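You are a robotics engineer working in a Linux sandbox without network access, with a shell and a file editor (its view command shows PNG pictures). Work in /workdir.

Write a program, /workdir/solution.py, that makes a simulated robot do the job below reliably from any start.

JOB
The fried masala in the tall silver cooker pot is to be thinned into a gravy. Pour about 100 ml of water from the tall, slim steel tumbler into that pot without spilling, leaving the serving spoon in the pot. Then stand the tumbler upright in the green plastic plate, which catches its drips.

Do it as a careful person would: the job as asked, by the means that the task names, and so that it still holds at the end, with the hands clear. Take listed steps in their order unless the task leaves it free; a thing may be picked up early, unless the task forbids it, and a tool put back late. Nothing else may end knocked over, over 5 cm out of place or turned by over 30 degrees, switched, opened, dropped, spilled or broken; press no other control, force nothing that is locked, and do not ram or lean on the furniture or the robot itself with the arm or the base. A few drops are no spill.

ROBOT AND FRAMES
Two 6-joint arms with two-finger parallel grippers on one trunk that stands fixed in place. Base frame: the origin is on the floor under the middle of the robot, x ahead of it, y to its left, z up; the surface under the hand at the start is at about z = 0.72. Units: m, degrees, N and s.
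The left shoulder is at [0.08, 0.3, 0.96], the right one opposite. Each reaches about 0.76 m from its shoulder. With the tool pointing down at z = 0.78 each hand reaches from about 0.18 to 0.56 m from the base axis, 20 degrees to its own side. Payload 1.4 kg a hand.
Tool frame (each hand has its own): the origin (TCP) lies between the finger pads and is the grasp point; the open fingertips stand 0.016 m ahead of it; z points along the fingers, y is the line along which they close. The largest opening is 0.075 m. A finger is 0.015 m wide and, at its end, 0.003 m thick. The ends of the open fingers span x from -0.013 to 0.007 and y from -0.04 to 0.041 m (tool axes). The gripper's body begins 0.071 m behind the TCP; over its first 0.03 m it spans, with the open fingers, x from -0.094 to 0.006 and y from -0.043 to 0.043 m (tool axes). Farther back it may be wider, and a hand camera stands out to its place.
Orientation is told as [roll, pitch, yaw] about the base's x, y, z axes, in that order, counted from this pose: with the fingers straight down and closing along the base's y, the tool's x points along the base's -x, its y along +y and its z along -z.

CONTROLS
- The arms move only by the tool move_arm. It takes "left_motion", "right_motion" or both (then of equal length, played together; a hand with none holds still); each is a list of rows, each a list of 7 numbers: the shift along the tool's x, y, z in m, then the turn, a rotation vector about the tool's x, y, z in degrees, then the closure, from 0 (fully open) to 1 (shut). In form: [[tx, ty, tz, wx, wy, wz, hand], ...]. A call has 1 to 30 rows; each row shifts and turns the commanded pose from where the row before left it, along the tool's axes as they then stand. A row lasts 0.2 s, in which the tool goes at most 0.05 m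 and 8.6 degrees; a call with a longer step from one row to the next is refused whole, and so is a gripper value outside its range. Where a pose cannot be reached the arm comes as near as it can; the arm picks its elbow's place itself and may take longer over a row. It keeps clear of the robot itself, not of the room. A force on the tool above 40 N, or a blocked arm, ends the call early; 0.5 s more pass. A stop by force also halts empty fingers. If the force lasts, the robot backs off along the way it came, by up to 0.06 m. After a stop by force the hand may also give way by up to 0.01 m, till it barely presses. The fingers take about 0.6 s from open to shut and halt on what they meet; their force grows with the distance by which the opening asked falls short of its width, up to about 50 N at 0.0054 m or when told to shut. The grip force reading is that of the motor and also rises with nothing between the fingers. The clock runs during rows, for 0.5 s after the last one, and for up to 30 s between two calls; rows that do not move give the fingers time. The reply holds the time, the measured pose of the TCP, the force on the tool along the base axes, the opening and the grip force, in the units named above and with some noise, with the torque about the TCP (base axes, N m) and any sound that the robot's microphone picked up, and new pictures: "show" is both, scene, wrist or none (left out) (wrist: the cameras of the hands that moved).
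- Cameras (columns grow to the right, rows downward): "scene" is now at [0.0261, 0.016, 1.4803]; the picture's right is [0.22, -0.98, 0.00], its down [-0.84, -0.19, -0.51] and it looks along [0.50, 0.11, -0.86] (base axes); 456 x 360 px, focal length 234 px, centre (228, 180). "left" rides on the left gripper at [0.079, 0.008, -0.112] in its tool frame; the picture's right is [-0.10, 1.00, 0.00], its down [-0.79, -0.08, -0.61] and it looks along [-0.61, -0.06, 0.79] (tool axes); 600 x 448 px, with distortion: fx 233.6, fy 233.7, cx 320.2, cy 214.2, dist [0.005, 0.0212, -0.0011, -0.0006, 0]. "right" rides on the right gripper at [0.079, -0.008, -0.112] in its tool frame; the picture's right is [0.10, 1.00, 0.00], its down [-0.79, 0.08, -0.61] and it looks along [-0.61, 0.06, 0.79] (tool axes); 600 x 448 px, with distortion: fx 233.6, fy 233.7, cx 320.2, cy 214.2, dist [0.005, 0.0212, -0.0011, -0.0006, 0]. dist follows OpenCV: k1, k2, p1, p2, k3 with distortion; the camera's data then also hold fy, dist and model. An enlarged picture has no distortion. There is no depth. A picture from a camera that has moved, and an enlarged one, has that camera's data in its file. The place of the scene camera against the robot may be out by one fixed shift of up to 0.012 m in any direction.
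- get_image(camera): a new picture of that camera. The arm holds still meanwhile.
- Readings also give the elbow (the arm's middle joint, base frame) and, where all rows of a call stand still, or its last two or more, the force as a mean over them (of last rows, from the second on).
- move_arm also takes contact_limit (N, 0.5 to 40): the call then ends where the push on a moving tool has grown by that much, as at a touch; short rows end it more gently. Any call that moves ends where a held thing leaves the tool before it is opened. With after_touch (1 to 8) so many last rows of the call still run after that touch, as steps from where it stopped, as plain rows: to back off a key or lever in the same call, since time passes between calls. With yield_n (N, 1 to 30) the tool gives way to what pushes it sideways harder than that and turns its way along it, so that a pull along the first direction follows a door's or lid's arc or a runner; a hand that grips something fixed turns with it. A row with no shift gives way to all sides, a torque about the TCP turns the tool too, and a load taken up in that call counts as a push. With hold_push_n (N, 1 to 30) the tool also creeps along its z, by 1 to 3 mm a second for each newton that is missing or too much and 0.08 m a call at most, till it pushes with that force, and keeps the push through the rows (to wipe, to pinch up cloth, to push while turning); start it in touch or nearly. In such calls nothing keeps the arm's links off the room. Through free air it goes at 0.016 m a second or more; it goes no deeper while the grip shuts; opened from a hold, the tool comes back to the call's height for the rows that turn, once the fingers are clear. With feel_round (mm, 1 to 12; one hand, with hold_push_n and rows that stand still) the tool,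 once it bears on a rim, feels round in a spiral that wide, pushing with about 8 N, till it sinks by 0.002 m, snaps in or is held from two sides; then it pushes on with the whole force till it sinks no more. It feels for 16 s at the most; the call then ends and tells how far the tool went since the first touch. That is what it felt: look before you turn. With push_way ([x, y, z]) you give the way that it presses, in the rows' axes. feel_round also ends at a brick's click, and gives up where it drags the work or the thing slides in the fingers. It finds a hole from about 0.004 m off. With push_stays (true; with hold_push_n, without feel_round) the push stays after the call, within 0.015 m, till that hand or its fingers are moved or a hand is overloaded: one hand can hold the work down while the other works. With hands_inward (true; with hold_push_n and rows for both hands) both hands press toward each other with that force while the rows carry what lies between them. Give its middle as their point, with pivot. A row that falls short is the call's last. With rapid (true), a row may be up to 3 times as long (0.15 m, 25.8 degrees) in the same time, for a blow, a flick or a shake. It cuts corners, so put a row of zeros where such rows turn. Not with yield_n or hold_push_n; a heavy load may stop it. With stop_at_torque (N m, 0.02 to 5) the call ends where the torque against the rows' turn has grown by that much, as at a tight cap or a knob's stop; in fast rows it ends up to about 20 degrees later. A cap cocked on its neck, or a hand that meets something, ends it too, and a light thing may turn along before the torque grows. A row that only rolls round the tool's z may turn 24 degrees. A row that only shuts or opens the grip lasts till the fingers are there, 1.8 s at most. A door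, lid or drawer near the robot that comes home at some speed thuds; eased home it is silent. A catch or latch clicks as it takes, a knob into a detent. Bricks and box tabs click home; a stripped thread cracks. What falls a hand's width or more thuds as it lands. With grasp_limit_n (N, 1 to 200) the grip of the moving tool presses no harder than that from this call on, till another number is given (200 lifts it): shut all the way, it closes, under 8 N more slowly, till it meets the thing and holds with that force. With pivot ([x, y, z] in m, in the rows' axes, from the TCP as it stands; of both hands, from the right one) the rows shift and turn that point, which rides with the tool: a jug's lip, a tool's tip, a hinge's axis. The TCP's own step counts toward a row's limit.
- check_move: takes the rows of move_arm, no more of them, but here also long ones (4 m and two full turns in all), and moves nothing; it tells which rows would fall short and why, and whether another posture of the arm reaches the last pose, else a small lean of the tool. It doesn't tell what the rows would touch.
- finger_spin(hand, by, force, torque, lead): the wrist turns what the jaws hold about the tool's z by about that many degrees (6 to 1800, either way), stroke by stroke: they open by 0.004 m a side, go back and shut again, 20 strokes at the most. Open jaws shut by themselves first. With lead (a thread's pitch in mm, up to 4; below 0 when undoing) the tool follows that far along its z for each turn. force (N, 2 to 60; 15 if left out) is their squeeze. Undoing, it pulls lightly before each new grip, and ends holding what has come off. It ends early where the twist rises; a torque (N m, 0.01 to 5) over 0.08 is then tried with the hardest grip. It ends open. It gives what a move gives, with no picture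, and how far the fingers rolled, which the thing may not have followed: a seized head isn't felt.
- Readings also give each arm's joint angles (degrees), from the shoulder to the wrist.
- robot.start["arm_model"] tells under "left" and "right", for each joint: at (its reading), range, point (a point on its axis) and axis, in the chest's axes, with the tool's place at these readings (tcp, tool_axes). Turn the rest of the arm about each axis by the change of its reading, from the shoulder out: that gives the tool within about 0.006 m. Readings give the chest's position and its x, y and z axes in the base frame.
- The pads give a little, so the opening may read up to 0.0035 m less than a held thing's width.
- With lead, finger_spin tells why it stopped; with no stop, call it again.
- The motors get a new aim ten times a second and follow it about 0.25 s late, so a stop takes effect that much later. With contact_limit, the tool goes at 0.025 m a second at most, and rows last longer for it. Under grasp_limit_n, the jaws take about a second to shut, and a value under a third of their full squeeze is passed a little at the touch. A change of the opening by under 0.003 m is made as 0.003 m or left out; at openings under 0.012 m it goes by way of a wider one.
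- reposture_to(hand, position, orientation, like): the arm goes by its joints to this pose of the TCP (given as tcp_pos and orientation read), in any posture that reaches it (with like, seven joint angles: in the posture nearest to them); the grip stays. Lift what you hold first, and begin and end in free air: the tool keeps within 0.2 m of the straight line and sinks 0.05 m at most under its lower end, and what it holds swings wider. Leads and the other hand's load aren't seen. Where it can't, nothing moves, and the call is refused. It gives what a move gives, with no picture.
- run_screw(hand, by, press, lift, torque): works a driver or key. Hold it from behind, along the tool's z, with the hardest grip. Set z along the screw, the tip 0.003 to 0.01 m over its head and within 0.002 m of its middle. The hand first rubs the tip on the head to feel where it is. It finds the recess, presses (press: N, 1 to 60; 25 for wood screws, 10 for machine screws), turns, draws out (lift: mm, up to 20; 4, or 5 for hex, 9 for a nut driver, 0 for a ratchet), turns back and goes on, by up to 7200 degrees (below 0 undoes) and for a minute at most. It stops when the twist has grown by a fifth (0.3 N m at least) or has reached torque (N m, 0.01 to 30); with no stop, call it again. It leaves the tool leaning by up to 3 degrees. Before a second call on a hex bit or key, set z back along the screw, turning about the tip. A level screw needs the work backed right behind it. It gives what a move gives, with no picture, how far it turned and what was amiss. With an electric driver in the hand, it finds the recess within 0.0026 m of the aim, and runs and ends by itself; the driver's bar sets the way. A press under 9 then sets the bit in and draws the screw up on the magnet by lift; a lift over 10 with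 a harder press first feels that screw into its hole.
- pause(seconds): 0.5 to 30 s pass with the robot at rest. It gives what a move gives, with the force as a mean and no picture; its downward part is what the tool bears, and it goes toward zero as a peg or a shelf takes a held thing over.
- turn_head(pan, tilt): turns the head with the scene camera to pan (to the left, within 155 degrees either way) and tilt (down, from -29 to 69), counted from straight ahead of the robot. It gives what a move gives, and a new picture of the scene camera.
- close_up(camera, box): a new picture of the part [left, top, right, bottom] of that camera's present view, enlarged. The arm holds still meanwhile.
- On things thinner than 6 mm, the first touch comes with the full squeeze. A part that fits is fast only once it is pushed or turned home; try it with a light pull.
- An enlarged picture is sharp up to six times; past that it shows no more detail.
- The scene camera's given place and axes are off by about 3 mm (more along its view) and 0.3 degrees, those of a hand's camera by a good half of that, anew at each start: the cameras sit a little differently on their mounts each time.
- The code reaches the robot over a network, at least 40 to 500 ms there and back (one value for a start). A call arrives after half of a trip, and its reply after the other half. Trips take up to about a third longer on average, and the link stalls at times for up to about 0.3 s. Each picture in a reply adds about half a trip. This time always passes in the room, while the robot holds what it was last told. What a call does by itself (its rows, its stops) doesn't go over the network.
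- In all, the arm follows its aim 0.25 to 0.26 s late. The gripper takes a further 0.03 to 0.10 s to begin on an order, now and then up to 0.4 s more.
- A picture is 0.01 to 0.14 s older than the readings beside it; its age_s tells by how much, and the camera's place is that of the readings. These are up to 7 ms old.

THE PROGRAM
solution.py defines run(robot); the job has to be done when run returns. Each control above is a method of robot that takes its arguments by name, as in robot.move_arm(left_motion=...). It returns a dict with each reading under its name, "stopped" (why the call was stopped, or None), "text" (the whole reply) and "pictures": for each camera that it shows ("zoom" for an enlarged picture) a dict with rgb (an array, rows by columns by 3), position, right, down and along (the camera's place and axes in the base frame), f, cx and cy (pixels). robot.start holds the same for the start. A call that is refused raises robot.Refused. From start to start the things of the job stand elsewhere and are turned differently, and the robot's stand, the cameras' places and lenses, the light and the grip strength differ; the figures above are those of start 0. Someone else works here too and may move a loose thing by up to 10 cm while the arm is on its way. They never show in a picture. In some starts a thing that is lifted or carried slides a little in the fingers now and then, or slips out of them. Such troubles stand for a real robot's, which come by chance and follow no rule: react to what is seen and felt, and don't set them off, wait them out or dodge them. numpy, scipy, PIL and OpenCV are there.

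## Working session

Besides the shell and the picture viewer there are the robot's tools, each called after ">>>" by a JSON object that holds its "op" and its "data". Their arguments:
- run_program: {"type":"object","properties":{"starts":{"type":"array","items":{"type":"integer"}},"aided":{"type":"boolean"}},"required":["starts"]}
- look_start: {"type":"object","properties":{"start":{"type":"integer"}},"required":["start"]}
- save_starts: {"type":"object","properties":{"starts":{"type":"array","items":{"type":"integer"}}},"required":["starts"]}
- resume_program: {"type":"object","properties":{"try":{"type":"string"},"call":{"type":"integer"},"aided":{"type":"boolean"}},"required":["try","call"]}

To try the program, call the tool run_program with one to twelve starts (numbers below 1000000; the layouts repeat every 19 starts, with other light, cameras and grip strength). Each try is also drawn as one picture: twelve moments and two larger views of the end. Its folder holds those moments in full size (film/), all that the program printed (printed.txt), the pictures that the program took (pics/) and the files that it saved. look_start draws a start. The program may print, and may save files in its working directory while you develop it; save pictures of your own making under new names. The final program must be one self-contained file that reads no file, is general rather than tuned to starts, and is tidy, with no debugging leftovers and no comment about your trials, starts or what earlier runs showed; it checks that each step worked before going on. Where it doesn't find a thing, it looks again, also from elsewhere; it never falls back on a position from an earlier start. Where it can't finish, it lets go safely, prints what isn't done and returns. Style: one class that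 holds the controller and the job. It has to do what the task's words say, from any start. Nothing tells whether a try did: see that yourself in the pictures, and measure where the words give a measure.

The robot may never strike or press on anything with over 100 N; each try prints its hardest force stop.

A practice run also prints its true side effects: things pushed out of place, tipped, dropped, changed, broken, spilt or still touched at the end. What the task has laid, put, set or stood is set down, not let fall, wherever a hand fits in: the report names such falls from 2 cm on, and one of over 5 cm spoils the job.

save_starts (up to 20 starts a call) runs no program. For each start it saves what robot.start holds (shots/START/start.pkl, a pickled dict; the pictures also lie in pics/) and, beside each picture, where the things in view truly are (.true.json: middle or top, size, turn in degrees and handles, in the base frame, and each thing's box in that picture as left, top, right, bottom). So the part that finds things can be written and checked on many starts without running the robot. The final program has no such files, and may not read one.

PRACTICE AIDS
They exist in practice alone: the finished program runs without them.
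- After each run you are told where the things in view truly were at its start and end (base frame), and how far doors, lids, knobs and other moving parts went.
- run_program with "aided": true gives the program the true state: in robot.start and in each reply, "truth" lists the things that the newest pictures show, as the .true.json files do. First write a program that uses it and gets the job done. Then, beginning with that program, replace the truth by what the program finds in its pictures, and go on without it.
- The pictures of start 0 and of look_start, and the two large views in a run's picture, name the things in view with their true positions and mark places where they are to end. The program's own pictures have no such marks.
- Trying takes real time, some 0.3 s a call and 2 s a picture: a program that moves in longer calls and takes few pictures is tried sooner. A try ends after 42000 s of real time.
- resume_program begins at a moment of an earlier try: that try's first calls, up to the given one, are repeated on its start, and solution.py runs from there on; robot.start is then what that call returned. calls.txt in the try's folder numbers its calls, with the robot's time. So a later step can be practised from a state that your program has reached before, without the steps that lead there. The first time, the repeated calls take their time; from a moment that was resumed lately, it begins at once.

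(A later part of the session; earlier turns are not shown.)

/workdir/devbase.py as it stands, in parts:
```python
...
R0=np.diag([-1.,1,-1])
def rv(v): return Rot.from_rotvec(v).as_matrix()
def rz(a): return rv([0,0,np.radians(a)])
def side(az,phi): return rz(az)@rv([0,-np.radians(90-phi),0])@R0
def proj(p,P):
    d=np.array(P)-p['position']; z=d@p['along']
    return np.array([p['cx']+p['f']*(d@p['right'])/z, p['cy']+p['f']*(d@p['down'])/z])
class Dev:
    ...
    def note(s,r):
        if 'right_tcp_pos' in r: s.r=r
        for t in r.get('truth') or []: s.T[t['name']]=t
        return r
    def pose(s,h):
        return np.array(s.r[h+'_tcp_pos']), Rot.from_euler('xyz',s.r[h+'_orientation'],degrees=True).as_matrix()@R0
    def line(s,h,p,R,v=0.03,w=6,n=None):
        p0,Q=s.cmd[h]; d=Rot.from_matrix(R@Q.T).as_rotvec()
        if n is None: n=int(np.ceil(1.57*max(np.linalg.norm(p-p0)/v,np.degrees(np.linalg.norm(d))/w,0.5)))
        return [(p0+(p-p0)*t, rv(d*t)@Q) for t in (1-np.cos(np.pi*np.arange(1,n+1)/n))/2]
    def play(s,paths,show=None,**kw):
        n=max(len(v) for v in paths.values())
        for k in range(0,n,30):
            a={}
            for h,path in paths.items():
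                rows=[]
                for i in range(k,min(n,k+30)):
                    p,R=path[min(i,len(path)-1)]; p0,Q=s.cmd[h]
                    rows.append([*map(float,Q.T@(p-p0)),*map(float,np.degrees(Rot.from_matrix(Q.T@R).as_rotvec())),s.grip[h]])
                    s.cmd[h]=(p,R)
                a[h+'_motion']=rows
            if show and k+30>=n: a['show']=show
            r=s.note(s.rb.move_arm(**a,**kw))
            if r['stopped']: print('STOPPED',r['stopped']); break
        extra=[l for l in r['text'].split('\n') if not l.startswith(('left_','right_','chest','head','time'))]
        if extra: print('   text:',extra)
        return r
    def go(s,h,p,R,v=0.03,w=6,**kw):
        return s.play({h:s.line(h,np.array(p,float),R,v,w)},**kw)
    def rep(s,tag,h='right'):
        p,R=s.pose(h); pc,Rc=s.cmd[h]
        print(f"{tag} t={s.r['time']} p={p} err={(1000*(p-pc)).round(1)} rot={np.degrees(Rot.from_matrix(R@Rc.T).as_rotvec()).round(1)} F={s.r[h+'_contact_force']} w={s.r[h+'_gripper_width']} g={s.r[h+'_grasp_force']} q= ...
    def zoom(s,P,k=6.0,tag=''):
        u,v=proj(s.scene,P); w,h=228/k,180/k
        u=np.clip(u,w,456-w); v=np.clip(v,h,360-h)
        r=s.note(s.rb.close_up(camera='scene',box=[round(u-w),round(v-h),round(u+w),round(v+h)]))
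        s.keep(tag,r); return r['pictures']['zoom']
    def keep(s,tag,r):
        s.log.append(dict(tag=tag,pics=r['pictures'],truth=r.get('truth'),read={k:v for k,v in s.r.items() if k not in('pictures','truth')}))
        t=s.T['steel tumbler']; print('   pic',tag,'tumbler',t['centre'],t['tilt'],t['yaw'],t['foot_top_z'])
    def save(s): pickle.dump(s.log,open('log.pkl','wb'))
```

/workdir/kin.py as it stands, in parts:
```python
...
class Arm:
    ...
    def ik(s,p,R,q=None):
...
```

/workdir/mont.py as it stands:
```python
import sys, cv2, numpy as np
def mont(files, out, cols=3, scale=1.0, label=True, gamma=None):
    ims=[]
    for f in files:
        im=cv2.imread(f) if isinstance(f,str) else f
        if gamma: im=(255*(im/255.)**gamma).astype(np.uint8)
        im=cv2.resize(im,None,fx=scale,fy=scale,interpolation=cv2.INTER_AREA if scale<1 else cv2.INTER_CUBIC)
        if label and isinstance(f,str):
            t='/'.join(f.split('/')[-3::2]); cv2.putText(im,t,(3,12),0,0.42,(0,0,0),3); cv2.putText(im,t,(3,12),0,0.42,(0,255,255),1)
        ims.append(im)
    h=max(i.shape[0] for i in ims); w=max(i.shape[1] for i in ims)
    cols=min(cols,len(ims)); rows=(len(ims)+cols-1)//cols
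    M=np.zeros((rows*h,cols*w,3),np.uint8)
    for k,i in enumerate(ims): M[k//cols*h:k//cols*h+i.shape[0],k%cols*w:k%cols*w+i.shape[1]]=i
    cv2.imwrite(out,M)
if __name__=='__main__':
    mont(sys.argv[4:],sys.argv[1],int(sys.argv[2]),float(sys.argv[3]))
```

View /workdir/runs/003_start0/film.png

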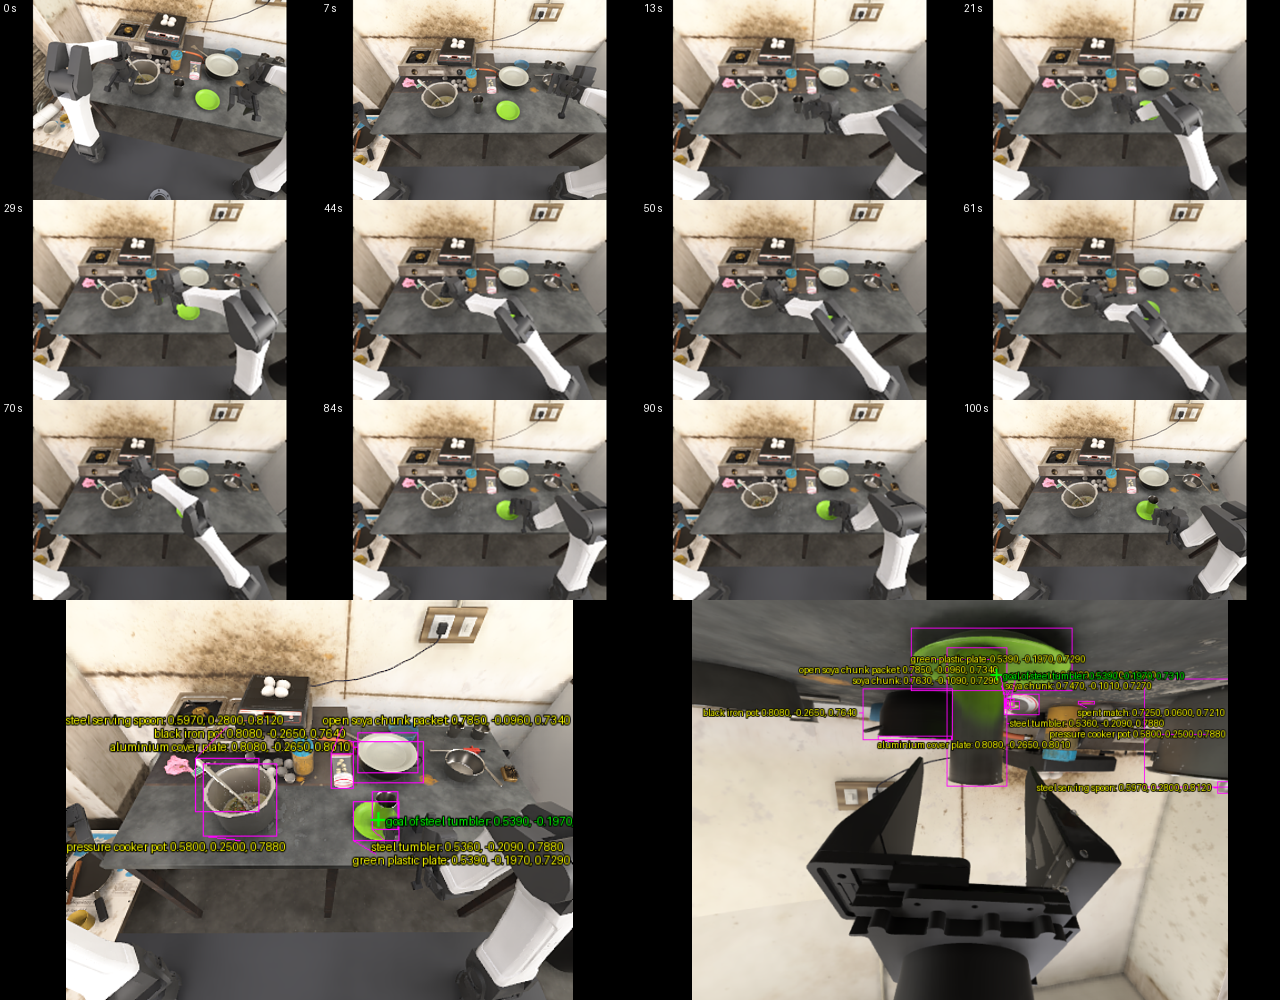

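```bash
cd /workdir; P=runs/003_start0/pics; python3 mont.py pics/a.png 4 1.0 $P/0{09,12,14,17,19,22,24,32,37,39,42,44}_zoom.png;  python3 mont.py pics/b.png 3 0.9 $P/0{07,08,10,13,15}_right.png $P/051_zoom.png
```

```text
(no output)
```

View /workdir/pics/a.png

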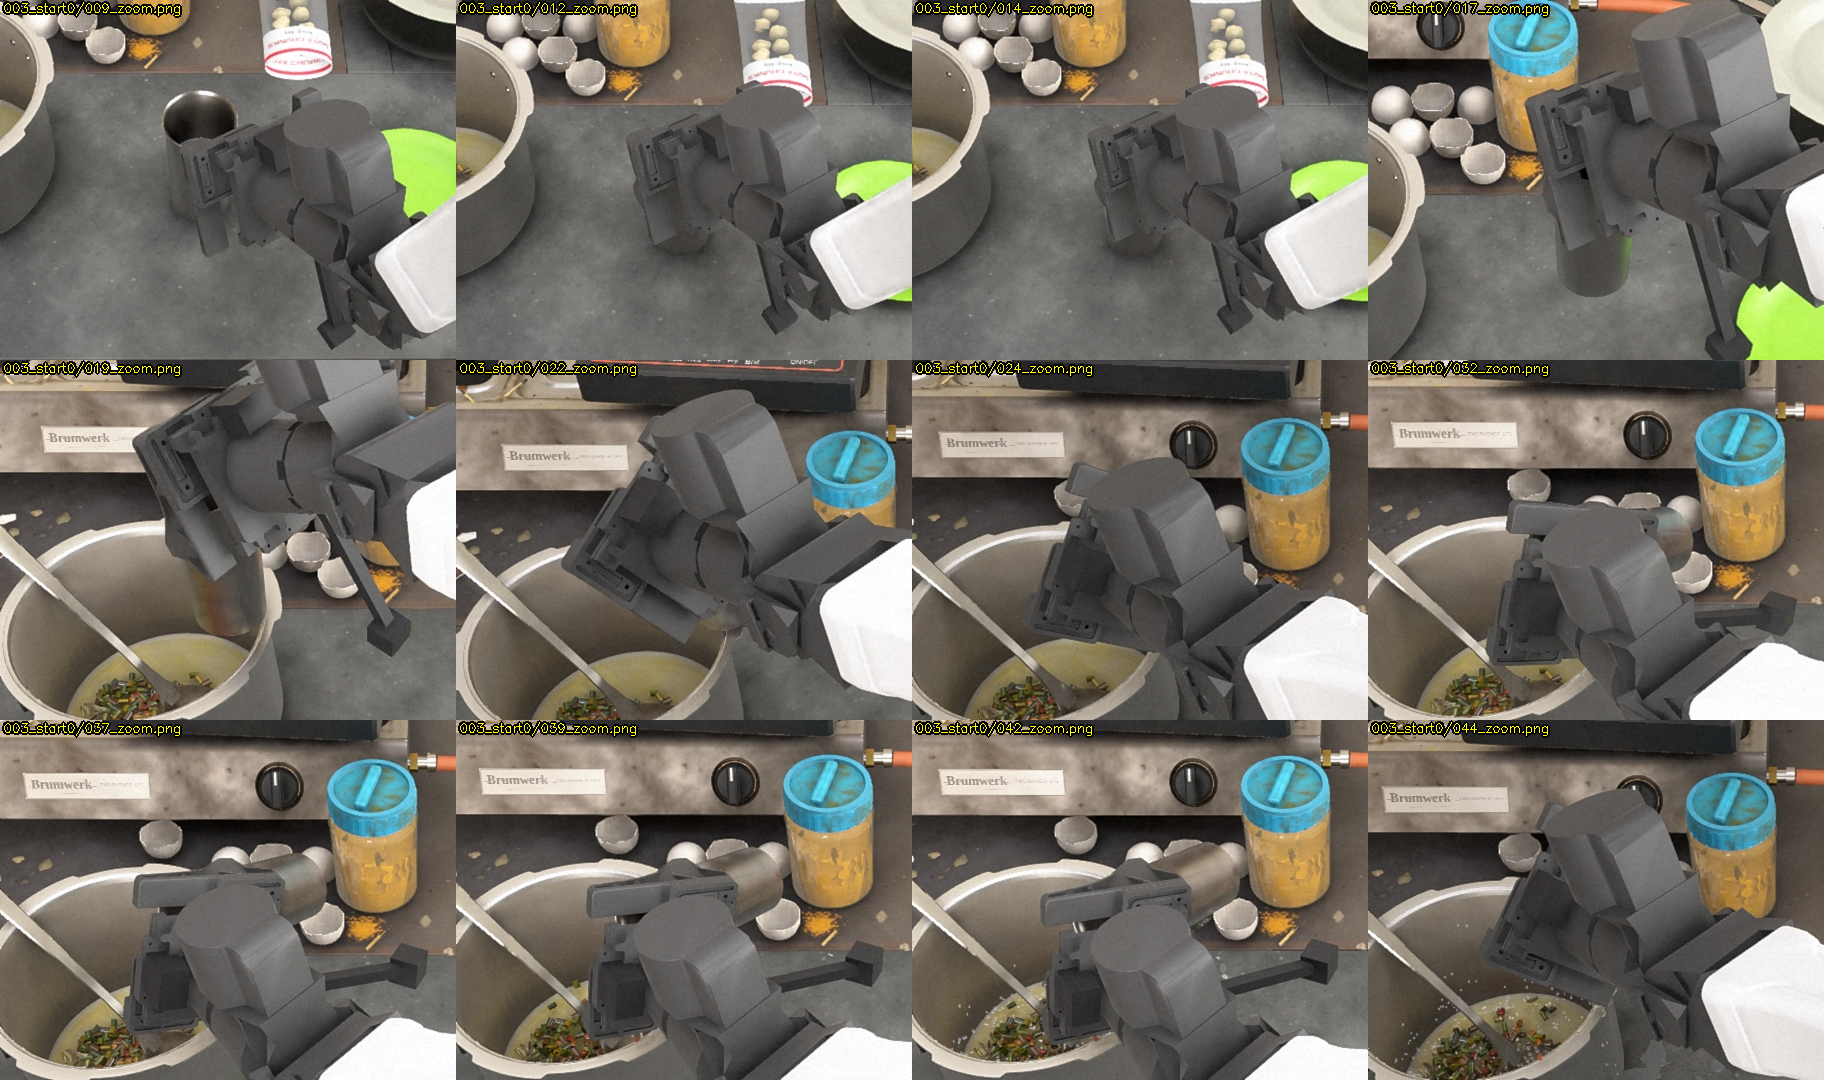

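View /workdir/pics/b.png

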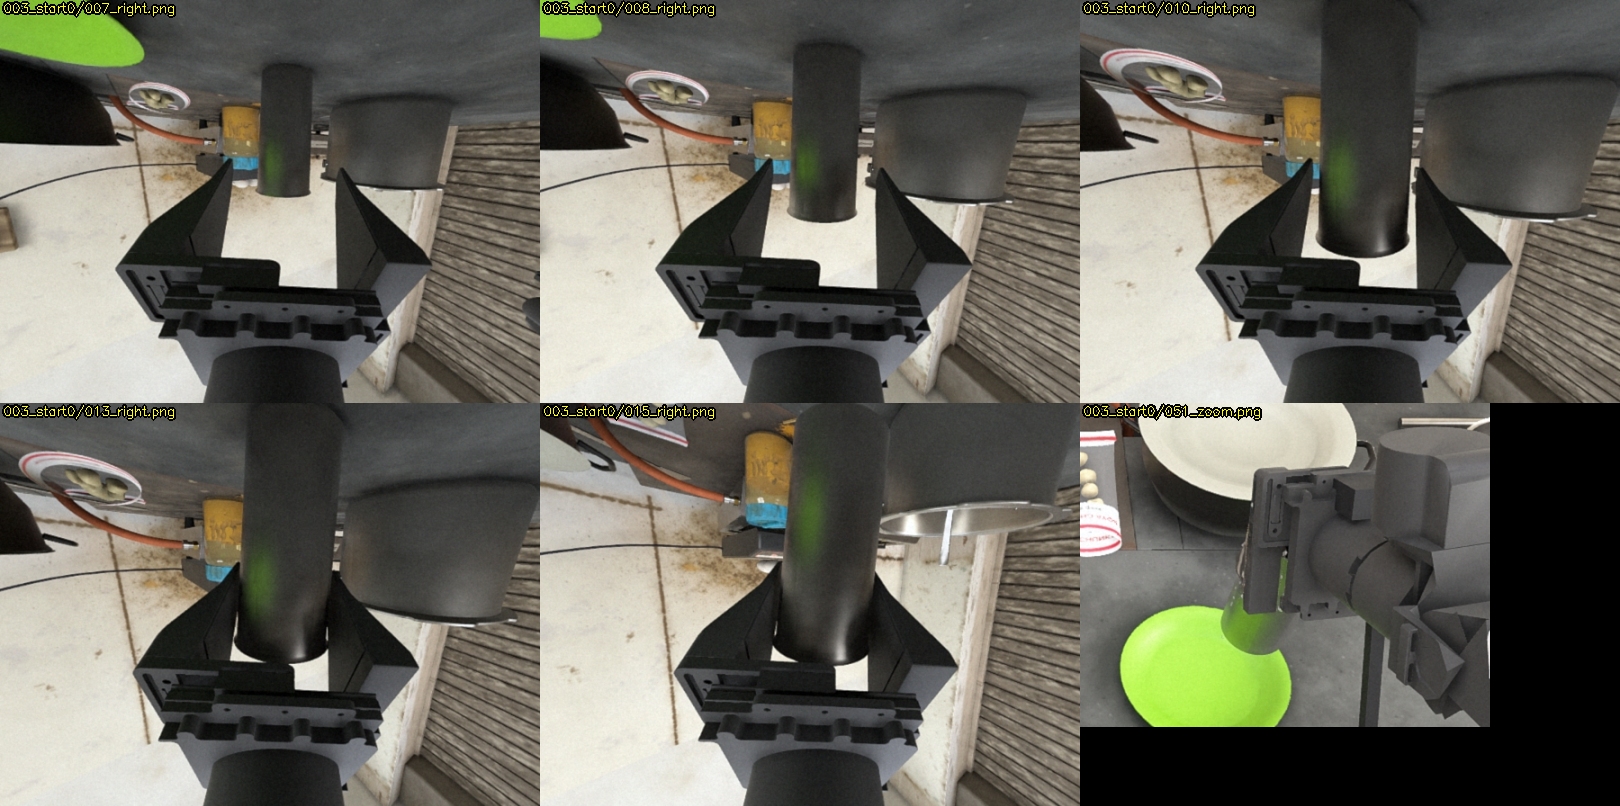

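```bash
cd /workdir; python3 -c "
import cv2,numpy as np
P='runs/003_start0/pics/'
a=cv2.imread(P+'008_right.png')[150:340,180:450]; b=cv2.imread(P+'013_right.png')[150:340,180:450]
g=lambda im:(255*(im/255.)**0.55).astype(np.uint8)
cv2.imwrite('pics/a.png',cv2.resize(np.hstack([g(a),g(b)]),None,fx=3,fy=3,interpolation=cv2.INTER_CUBIC))
"
```

```text
(no output)
```

View /workdir/pics/a.png

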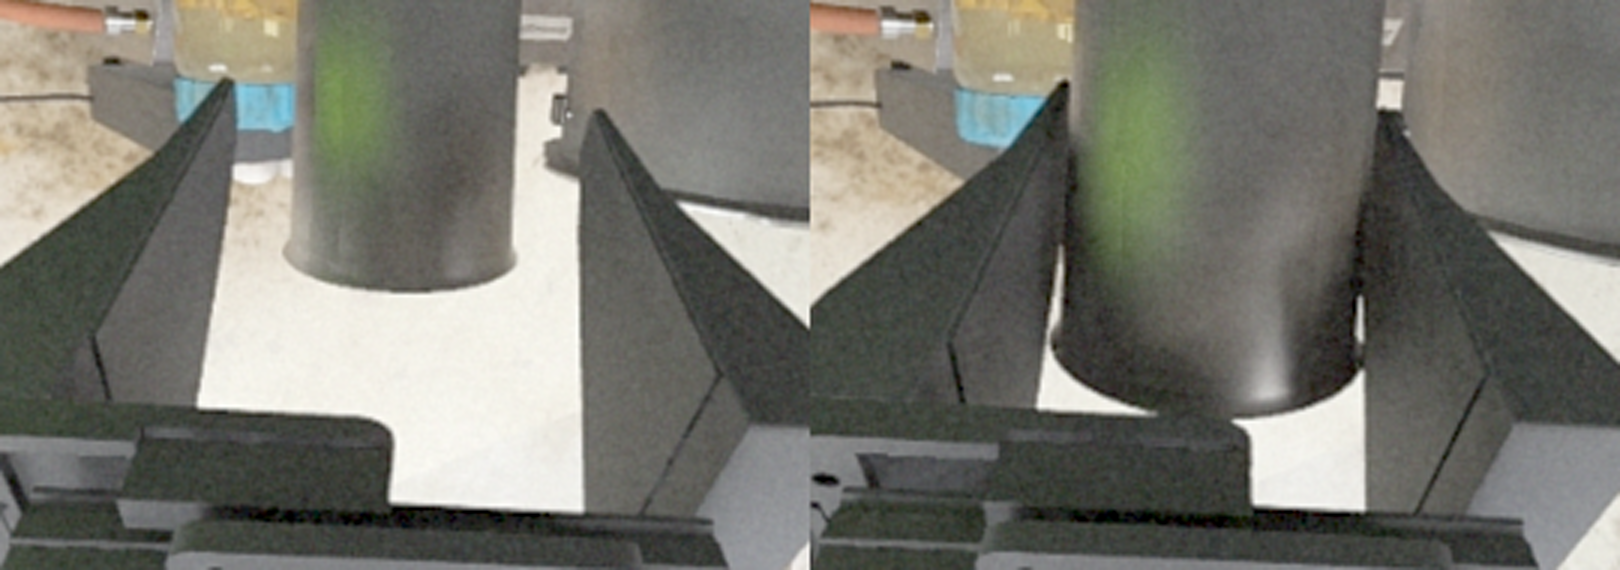

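```bash
cd /workdir; cat > t2.py <<'E'
import numpy as np, json, cv2, pickle
from devbase import *
L=pickle.load(open('runs/003_start0/log.pkl','rb'))
e=[x for x in L if x['tag']=='pre2'][0]; p=e['pics']['right']; rd=e['read']
R=Rot.from_euler('xyz',rd['right_orientation'],degrees=True).as_matrix()@R0; t=np.array(rd['right_tcp_pos'])
C=R.T@(p['position']-t); M=R.T@np.c_[p['right'],p['down'],p['along']]; print(C,M)
K=np.array([[p['f'],0,p['cx']],[0,p['fy'],p['cy']],[0,0,1]])
for y,pts in [(-0.0375,[(256,176.7),(211.7,263.3),(257.3,193.3),(246,285),(215,283)]),(0.0375,[(379.3,186.7),(420,275),(374,200),(374.3,320.7),(395,320)])]:
    for uv in pts:
        n=cv2.undistortPoints(np.array([[uv]],float),K,p['dist'])[0,0]; d=M@np.r_[n,1]
        print(uv,(C+d*(y-C[1])/d[1])*1000)
E
python3 t2.py; python3 -c "
import cv2,numpy as np
a=cv2.imread('runs/003_start0/pics/004_zoom.png')[70:290,150:310]
cv2.imwrite('pics/a.png',cv2.resize((255*(a/255.)**0.7).astype(np.uint8),None,fx=4.5,fy=4.5,interpolation=cv2.INTER_CUBIC))"
```

```text
[ 0.0795 -0.0075 -0.1123] [[ 0.098  -0.7863 -0.61  ]
 [ 0.9952  0.0763  0.0618]
 [-0.002  -0.6131  0.79  ]]
(256, 176.7) [ 10.8984 -37.5      6.9885]
(211.7, 263.3) [ 15.2304 -37.5    -60.4353]
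(257.3, 193.3) [ -0.3823 -37.5      6.9322]
(246, 285) [-34.8523 -37.5    -33.6208]
(215, 283) [  6.2301 -37.5    -61.7572]
(379.3, 186.7) [ 6.6769 37.5    14.9883]
(420, 275) [ 10.8278  37.5    -56.3583]
(374, 200) [-5.3208 37.5    17.6043]
(374.3, 320.7) [-50.6688  37.5    -42.0497]
(395, 320) [-21.93    37.5    -56.7113]
```

View /workdir/pics/a.png

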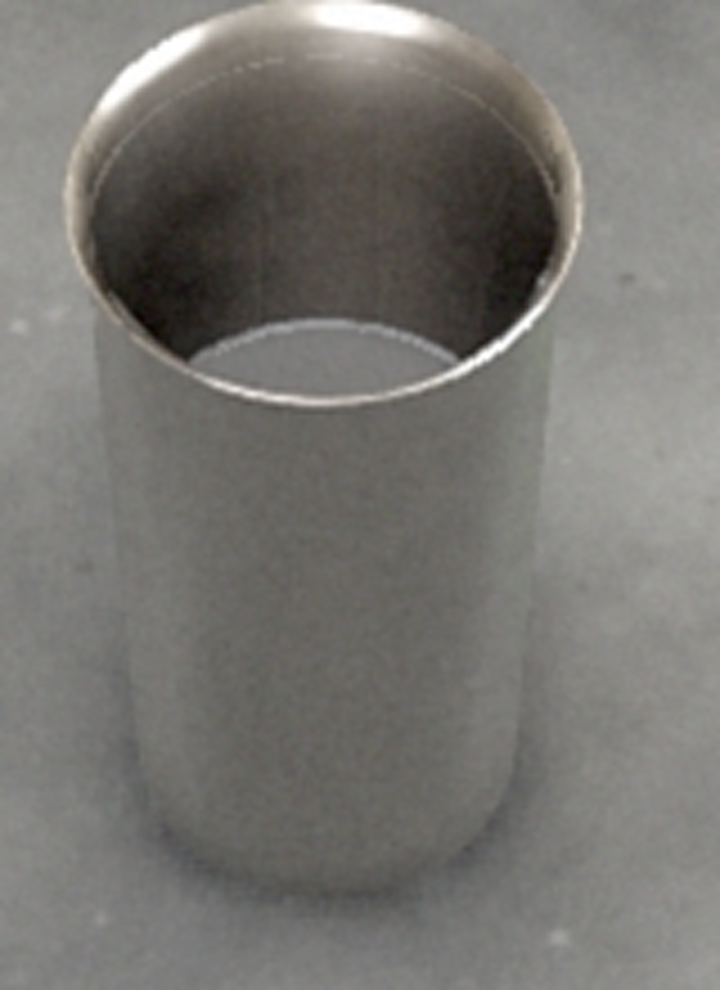

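```bash
cd /workdir; cat >> devbase.py <<'E'
    def settle(s,h,p,R,n=2,tol=0.003,**kw):
        for k in range(n):
            pm,Rm=s.pose(h); dr=Rot.from_matrix(R@Rm.T)
            if np.linalg.norm(p-pm)<tol and dr.magnitude()<np.radians(0.8): break
            s.go(h,s.cmd[h][0]+p-pm,dr.as_matrix()@s.cmd[h][1],v=0.015,w=3,**kw)
    def sag(s,h='right'):
        pm,Rm=s.pose(h); pc,Rc=s.cmd[h]; return pc-pm,Rc@Rm.T
    def wz(s,h,k,uv,tag):
        u,v=uv; w,hh=300/k,224/k
        u=np.clip(u,w,600-w); v=np.clip(v,hh,448-hh)
        r=s.note(s.rb.close_up(camera=h,box=[round(u-w),round(v-hh),round(u+w),round(v+hh)])); s.keep(tag,r); return r['pictures']['zoom']
CAM=np.array([0.079,0.008,-0.112])
def look_pose(target,az,el,dist,off=14):
    v=rz(az)@np.array([np.cos(np.radians(el)),0,-np.sin(np.radians(el))])
    R=side(az,el+off)
    return target-dist*v-R@CAM,R
E
cat > e2.py <<'E'
def run(robot):
    d=Dev(robot)
    try: job(d)
    finally: d.save()
def job(d):
    d.scene=d.note(d.rb.turn_head(pan=0,tilt=52))['pictures']['scene']
    up=np.array([0,0,0.07])
    d.play({h:d.line(h,d.cmd[h][0]+up,d.cmd[h][1]) for h in('left','right')})
    d.play({'left':d.line('left',np.array([0.32,0.42,1.05]),side(10,75)),'right':d.line('right',np.array([0.5,-0.4,0.97]),side(-12,35))})
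    c=np.array(d.T['steel tumbler']['centre']); pot=np.array(d.T['pressure cooker pot']['centre']); plate=np.array(d.T['green plastic plate']['centre'])
    d.zoom(c,6,'stand')
    az=np.degrees(np.arctan2(c[1]+.3,c[0]-.06)); R=side(az,25); a=rz(az)[:,0]
    H=0.062
    g=np.r_[c[:2],0.848-H]
    d.go('right',g-0.11*a+[0,0,0.1],R); d.rep('pre0')
    r=d.go('right',g-0.06*a+[0,0,0.01],R,show='wrist'); d.rep('pre'); d.keep('pre',r)
    r=d.go('right',g-[0,0,0.004],R,v=0.01,show='wrist'); d.rep('at'); d.keep('at',r)
    d.grip['right']=1
    r=d.play({'right':[d.cmd['right']]*5},show='wrist',grasp_limit_n=40); d.rep('shut'); d.keep('shut',r)
    r=d.go('right',g+[0,0,0.06],side(az,21),v=0.01,show='wrist'); d.rep('lift'); d.keep('lift',r)
    # gauge
    G=np.array([0.43,0.02,0.84]); RG=side(42,25)
    dp,dR=d.sag()
    d.go('right',G+dp,dR@RG,v=0.02); d.settle('right',G,RG); d.rep('gauge')
    def gauge(tag):
        p,R=look_pose(G+[0,0,H],-50,84,0.24)
        d.go('left',p,R); d.settle('left',p,R); d.rep('gaugeL','left')
        r=d.note(d.rb.get_image(camera='left')); d.keep(tag,r)
        d.wz('left',4,proj(r['pictures']['left'],G+[0,0,H]),tag+'z')
        d.go('left',[0.32,0.42,1.05],side(10,75))
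    gauge('g0')
    az0=np.degrees(np.arctan2(pot[1]+.3,pot[0]-.06)); az=az0+12; sig=15
    def lipat(th):
        z=0.855+np.interp(th,[0,30,50,65,80],[0.16,0.135,0.095,0.065,0.04])
        return np.r_[pot[:2],z]-0.03*rz(az0)[:,0]-np.interp(th,[0,45],[0.06,0.005])*rz(az)[:,1]
    def pp(th):
        Rt=rz(az)@rv([-np.radians(th),0,0])
        return lipat(th)-Rt@np.array([0,0.033,H]),Rt@side(sig*min(1,th/50),25)
    dp,dR=d.sag()
    d.go('right',d.cmd['right'][0]+[0,0,0.1],d.cmd['right'][1],v=0.02)
    d.go('right',pp(0)[0]+dp,dR@pp(0)[1],v=0.02); d.rep('over')
    last=0
    for th in [25,45,56,60,63,66,69,72,75,78,45,0]:
        n=max(3,int(abs(th-last)/3)); dp,dR=d.sag()
        path=[(pp(t)[0]+dp,dR@pp(t)[1]) for t in np.linspace(last,th,n+1)[1:]]
        e=path[-1][0]*0+pp(last)[0]+dp-d.cmd['right'][0]
        path=[(p-e*(1-(i+1)/n),R) for i,(p,R) in enumerate(path)]
        d.play({'right':path}); last=th
        d.rep(f'tilt{th}')
        u=d.pose('right')[1]@side(0,25).T[:,2]; print('   read tilt',np.degrees(np.arccos(u[2])).round(2),'pos err',d.pose('right')[0]-pp(th)[0])
        m=d.pose('right')[0]+H*u
        if th==45:
            p,R=look_pose(m,az-90,35,0.28); d.go('left',p,R); d.settle('left',p,R); d.rep('watch','left')
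        if th>=45:
            r=d.note(d.rb.get_image(camera='left')); d.keep(f'l{th}',r)
            d.wz('left',4,proj(r['pictures']['left'],m),f'lz{th}')
        if th in(66,75):
            r=d.note(d.rb.get_image(camera='right')); d.keep(f'r{th}',r)
    d.go('left',[0.32,0.42,1.05],side(10,75))
    dp,dR=d.sag()
    d.go('right',G+dp+[0,0,0.12],dR@RG,v=0.02);d.go('right',G+dp,dR@RG,v=0.02); d.settle('right',G,RG); d.rep('gauge')
    gauge('g1')
    azp=np.degrees(np.arctan2(plate[1]+.3,plate[0]-.06)); R=side(azp,25)
    dp,dR=d.sag()
    d.go('right',np.r_[plate[:2],0.82]+dp,dR@R,v=0.02); d.settle('right',np.r_[plate[:2],0.81],R); d.rep('low')
    d.zoom(d.pose('right')[0],4.5,'low')
    for k in range(7):
        d.go('right',d.cmd['right'][0]-[0,0,0.005],d.cmd['right'][1]); d.rep('down')
    d.zoom(d.pose('right')[0],4.5,'down')
    d.grip['right']=0
    d.play({'right':[d.cmd['right']]*4}); d.rep('open')
    d.go('right',d.cmd['right'][0]-0.08*rz(azp)[:,0]+[0,0,0.04],R); d.rep('back')
    d.zoom(plate+[0,0,0.06],6,'end')
E
sed -i "s/'chest','head','time'))\]/'chest','head','time','left joints','right joints'))]/" devbase.py
cat devbase.py e2.py > solution.py
python3 - <<'E'
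from kin import *
from devbase import look_pose
s=pickle.load(open('shots/0/start.pkl','rb'))
A=Arm(s['arm_model']['left'],np.array(s['chest position']))
for p,R in [look_pose(np.array([0.43,0.02,0.902]),-50,84,0.24),look_pose(np.array([0.56,0.2,0.97]),-32,35,0.28),(np.array([0.32,0.42,1.05]),side(10,75))]:
    print(p,A.ik(p,R))
E
```

```text
[ 0.448  -0.0139  1.0188] (array([40.3296, 62.8025,  5.8197, 88.    , 91.4696, -9.9242]), np.float64(0.10585254094320797))
[0.4741 0.2442 1.0979] (array([  2.5611,  11.0232,  71.3358,  60.5068,  71.1944, -23.0619]), np.float64(0.00015018710881933349))
[0.32 0.42 1.05] (array([-24.7866,   1.0446,  86.665 ,  77.7682,  86.2114, -14.3018]), np.float64(1.1608173399557638e-05))
```

```bash
cd /workdir; python3 - <<'E'
from kin import *
from devbase import look_pose
s=pickle.load(open('shots/0/start.pkl','rb'))
A=Arm(s['arm_model']['left'],np.array(s['chest position']))
for m in [(0.56,0.2,0.98),(0.6,0.2,0.98),(0.5,0.15,0.98)]:
  for el in [15,25,35,45,55]:
    for off in [0,14]:
        p,R=look_pose(np.array(m),-32,el,0.28,off); q,e=A.ik(p,R); print(m,el,off,p.round(2),q.round(),round(e,3))
E
```

```text
(0.56, 0.2, 0.98) 15 0 [0.44 0.27 1.1 ] [-11. -20. 123.   7.  49. -13.] 0.0
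(0.56, 0.2, 0.98) 15 14 [0.44 0.26 1.07] [ -6. -12. 113.  24.  57. -21.] 0.0
(0.56, 0.2, 0.98) 25 0 [0.45 0.26 1.12] [ -5. -10. 102.  28.  57. -18.] 0.0
(0.56, 0.2, 0.98) 25 14 [0.46 0.26 1.09] [ -2.  -2.  93.  43.  64. -23.] 0.0
(0.56, 0.2, 0.98) 35 0 [0.48 0.24 1.14] [ -0.   3.  79.  48.  64. -20.] 0.0
(0.56, 0.2, 0.98) 35 14 [0.47 0.24 1.11] [  3.  12.  68.  63.  71. -23.] 0.0
(0.56, 0.2, 0.98) 45 0 [0.5  0.23 1.15] [  4.  23.  43.  73.  71. -20.] 0.0
(0.56, 0.2, 0.98) 45 14 [0.49 0.23 1.12] [  6.  40.  15.  88.  77. -22.] 0.043
(0.56, 0.2, 0.98) 55 0 [0.53 0.21 1.16] [  8.  45.   2.  88.  76. -20.] 0.034
(0.56, 0.2, 0.98) 55 14 [0.52 0.22 1.13] [  9.  48.   2.  88.  82. -21.] 0.066
(0.6, 0.2, 0.98) 15 0 [0.48 0.27 1.1 ] [ -9. -11. 117.   4.  50. -13.] 0.0
(0.6, 0.2, 0.98) 15 14 [0.48 0.26 1.07] [ -5.  -3. 106.  22.  58. -20.] 0.0
(0.6, 0.2, 0.98) 25 0 [0.49 0.26 1.12] [ -5.  -2.  95.  27.  57. -17.] 0.0
(0.6, 0.2, 0.98) 25 14 [0.5  0.26 1.09] [ -1.   7.  84.  44.  65. -23.] 0.0
(0.6, 0.2, 0.98) 35 0 [0.52 0.24 1.14] [ -0.  12.  68.  50.  64. -20.] 0.0
(0.6, 0.2, 0.98) 35 14 [0.51 0.24 1.11] [  2.  23.  53.  67.  71. -23.] 0.0
(0.6, 0.2, 0.98) 45 0 [0.54 0.23 1.15] [  4.  44.   7.  87.  71. -20.] 0.007
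(0.6, 0.2, 0.98) 45 14 [0.53 0.23 1.12] [  6.  49.   2.  88.  77. -23.] 0.028
(0.6, 0.2, 0.98) 55 0 [0.57 0.21 1.16] [  7.  48.   2.  88.  76. -20.] 0.05
(0.6, 0.2, 0.98) 55 14 [0.56 0.22 1.13] [  9.  51.   2.  88.  82. -22.] 0.067
(0.5, 0.15, 0.98) 15 0 [0.38 0.22 1.1 ] [  1. -35. 132.  11.  60.  -9.] 0.0
(0.5, 0.15, 0.98) 15 14 [0.38 0.21 1.07] [  5. -26. 123.  25.  67. -14.] 0.0
(0.5, 0.15, 0.98) 25 0 [0.39 0.21 1.12] [  6. -24. 112.  29.  67. -12.] 0.0
(0.5, 0.15, 0.98) 25 14 [0.4  0.21 1.09] [  9. -15. 104.  42.  73. -15.] 0.0
(0.5, 0.15, 0.98) 35 0 [0.42 0.19 1.14] [ 11. -10.  91.  46.  73. -13.] 0.0
(0.5, 0.15, 0.98) 35 14 [0.41 0.19 1.11] [ 13.  -1.  82.  59.  78. -15.] 0.0
(0.5, 0.15, 0.98) 45 0 [0.44 0.18 1.15] [ 14.   8.  64.  65.  77. -13.] 0.0
(0.5, 0.15, 0.98) 45 14 [0.43 0.18 1.12] [ 16.  18.  52.  80.  82. -14.] 0.0
(0.5, 0.15, 0.98) 55 0 [0.47 0.16 1.16] [ 17.  39.   8.  88.  81. -12.] 0.013
(0.5, 0.15, 0.98) 55 14 [0.46 0.17 1.13] [ 18.  44.   3.  88.  85. -13.] 0.064
```

```bash
cd /workdir; python3 - <<'E'
s=open('e2.py').read()
a=s.index('    # gauge'); b=s.index('    az0=')
s=s[:a]+s[b:]
a=s.index('    dp,dR=d.sag()\n    d.go(\'right\',G+dp+'); b=s.index('    azp=')
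s=s[:a]+s[b:]
s=s.replace("[25,45,56,60,63,66,69,72,75,78,45,0]","[20,40,50,56,60,63,66,69,72,75,78,65,40,0]")
s=s.replace("""        if th==45:
            p,R=look_pose(m,az-90,35,0.28); d.go""","""        if th in(40,56):
            p,R=look_pose(m,az-90,40 if th==40 else 25,0.27,0); d.go""").replace("if th>=45:","if th>=40:")
s=s.replace("    dp,dR=d.sag()\n    d.go('right',np.r_[plate[:2],0.82]","    dp,dR=d.sag()\n    d.go('right',np.r_[plate[:2],0.95]+dp,dR@R,v=0.02)\n    d.go('right',np.r_[plate[:2],0.82]")
s=s.replace("d.cmd['right'][0]+[0,0,0.1]","d.cmd['right'][0]+[0,0,0.13]")
open('e2.py','w').write(s)
E
cat devbase.py e2.py > solution.py
```

```text
(no output)
```

>>> {"op": "run_program", "data": {"starts": [3], "aided": true}}

```text
start 3: the program ran to its end; ended at 100 s after 73 calls; force stops 0; side effects: none; picture: runs/004_start3/film.png
truly, at the start (base frame, m): steel tumbler middle [0.523, -0.022, 0.784], turned -20.0 degrees; pressure cooker pot middle [0.58, 0.2, 0.788], turned 90.0 degrees; green plastic plate middle [0.56, -0.178, 0.729], turned -167.0 degrees; steel serving spoon middle [0.597, 0.232, 0.812], turned 61.0 degrees; aluminium cover plate middle [0.808, -0.315, 0.801], turned -90.0 degrees; matchbox middle [0.772, 0.428, 0.727], turned -42.0 degrees; black iron pot middle [0.808, -0.315, 0.764], turned -90.0 degrees; soya chunk middle [0.769, -0.132, 0.728], turned -171.0 degrees; eggshell half middle [0.729, 0.059, 0.732], turned -150.0 degrees; eggshell half middle [0.776, 0.139, 0.732], turned 110.0 degrees; soya chunk middle [0.789, -0.154, 0.728], turned 108.0 degrees; open soya chunk packet middle [0.785, -0.146, 0.734]; eggshell half middle [0.763, 0.093, 0.732], turned 160.0 degrees
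truly, at the end (base frame, m): steel tumbler middle [0.571, -0.175, 0.788], turned -36.0 degrees; pressure cooker pot middle [0.58, 0.2, 0.788], turned 90.0 degrees; green plastic plate middle [0.56, -0.178, 0.729], turned -167.0 degrees; soya chunk middle [0.763, -0.159, 0.729], turned -148.0 degrees; soya chunk middle [0.769, -0.132, 0.728], turned -171.0 degrees; open soya chunk packet middle [0.785, -0.146, 0.734]; soya chunk middle [0.789, -0.154, 0.728], turned 108.0 degrees; soya chunk middle [0.789, -0.133, 0.727], turned 52.0 degrees; spent match middle [0.725, 0.01, 0.721], turned -35.0 degrees; soya chunk middle [0.807, -0.152, 0.729], turned 11.0 degrees; aluminium cover plate middle [0.808, -0.315, 0.801], turned -90.0 degrees; black iron pot middle [0.808, -0.315, 0.764], turned -90.0 degrees; soya chunk middle [0.821, -0.135, 0.728], turned -47.0 degrees; eggshell half middle [0.729, 0.059, 0.732], turned -150.0 degrees; turmeric jar middle [0.798, 0.011, 0.781], turned -90.0 degrees; blue jar lid middle [0.798, 0.011, 0.838], turned -90.0 degrees
truly, parts that move: power key slides from 0 (shut) to 2 (open) mm: -0 at the start, -0 to -0 on the way, -0 at the end; plus key slides from 0 (shut) to 2 (open) mm: -0 at the start, -0 to -0 on the way, -0 at the end; black gas knob turns from 0 (shut) to 160 (open) degrees: 0 at the start, 0 to 0 on the way, 0 at the end; minus key slides from 0 (shut) to 2 (open) mm: -0 at the start, -0 to -0 on the way, -0 at the end
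=[-1.1  3.   2.5] rot=[-0.5 -0.7  0.1] F=[-8.2, 0.8, -7.4] w=0.0749 g=0.1 q=[7.6, 27.9, 0.0, 35.4, 69.9, 70.0, -17.7]
   pic l40 tumbler [0.623, 0.139, 0.952] 42 24.0 [0.874, 1.03]
   pic lz40 tumbler [0.624, 0.139, 0.952] 42 24.0 [0.874, 1.03]
   text: ['right hand out of reach, approached as far as the arm can: row 8 (row 8: the arm is stretched; short by 0.002 m and 3.0 degrees)']
tilt0 t=71.5 p=[0.6337 0.1299 0.9705] err=[-14.4  -9.6  -1.7] rot=[-11.8 -14.2   3. ] F=[-4.4, -3.2, -0.6] w=0.0614 g=39.0 q=[34.8, 71.6, 0.0, 17.7, 25.3, 73.9, -28.1]
   read tilt 19.07 pos err [-0.0017  0.0029  0.0175]
low t=88.5 p=[ 0.5543 -0.1779  0.7908] err=[ 41.8 -51.8  12.8] rot=[-11.7 -12.1   3.6] F=[3.6, 0.5, -4.4] w=0.0614 g=39.0 q=[13.9, 41.2, 0.0, 124.4, -49.6, 90.2, -0.2]
   pic low tumbler [0.553, -0.178, 0.789] 1 -37.0 [0.724, 0.854]
down t=89.8 p=[ 0.5555 -0.1784  0.7918] err=[ 43.  -52.3  18.8] rot=[-11.6 -12.5   3.6] F=[-1.9, -0.7, -0.3] w=0.0614 g=39.4 q=[13.9, 41.3, 0.0, 124.4, -49.9, 90.1, -0.2]
down t=90.8 p=[ 0.556  -0.1781  0.7899] err=[ 43.5 -52.   21.9] rot=[-11.5 -12.8   3.6] F=[-3.6, -1.7, 2.9] w=0.0614 g=40.0 q=[13.9, 41.9, 0.0, 124.4, -50.8, 90.2, -0.2]
down t=91.7 p=[ 0.559  -0.1786  0.7896] err=[ 46.5 -52.5  26.6] rot=[-11.4 -13.5   3.4] F=[-3.0, -0.7, 2.3] w=0.0614 g=39.1 q=[13.7, 42.6, 0.0, 124.1, -52.1, 90.1, -0.2]
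down t=92.7 p=[ 0.5632 -0.1783  0.7895] err=[ 50.7 -52.2  31.5] rot=[-11.2 -14.4   3.1] F=[-3.8, 0.3, 2.0] w=0.0614 g=39.0 q=[13.6, 43.5, 0.0, 123.5, -53.3, 90.0, -0.2]
down t=93.7 p=[ 0.5678 -0.1773  0.789 ] err=[ 55.3 -51.2  36. ] rot=[-10.9 -15.4   3.2] F=[-5.1, -0.9, 4.0] w=0.0614 g=39.1 q=[13.6, 44.5, 0.0, 122.7, -54.5, 89.9, -0.2]
down t=94.6 p=[ 0.5715 -0.177   0.7886] err=[ 59.  -50.9  40.6] rot=[-10.5 -16.2   3.2] F=[-3.8, -0.4, 4.1] w=0.0611 g=39.0 q=[13.4, 45.5, 0.0, 122.2, -55.9, 89.4, -0.3]
down t=95.6 p=[ 0.5747 -0.1766  0.7883] err=[ 62.2 -50.5  45.3] rot=[-10.2 -17.2   3.3] F=[-4.6, -0.2, 6.6] w=0.0611 g=39.1 q=[13.2, 46.4, 0.0, 121.8, -57.4, 89.1, -0.3]
   pic down tumbler [0.571, -0.175, 0.788] 0 -36.0 [0.724, 0.853]
open t=97.7 p=[ 0.5745 -0.178   0.7872] err=[ 62.  -51.9  44.2] rot=[-10.2 -17.    3.2] F=[-3.6, -0.1, 3.6] w=0.0749 g=0.2 q=[13.1, 46.4, 0.0, 121.8, -57.1, 89.1, -0.2]
back t=99.5 p=[ 0.4875 -0.1994  0.7938] err=[ 52.7 -54.4  10.8] rot=[-11.1 -13.3   3.1] F=[1.4, 0.2, -3.8] w=0.0749 g=0.0 q=[16.1, 44.9, 0.0, 146.3, -86.7, 94.0, -13.5]
   pic end tumbler [0.571, -0.175, 0.788] 0 -36.0 [0.724, 0.852]
```

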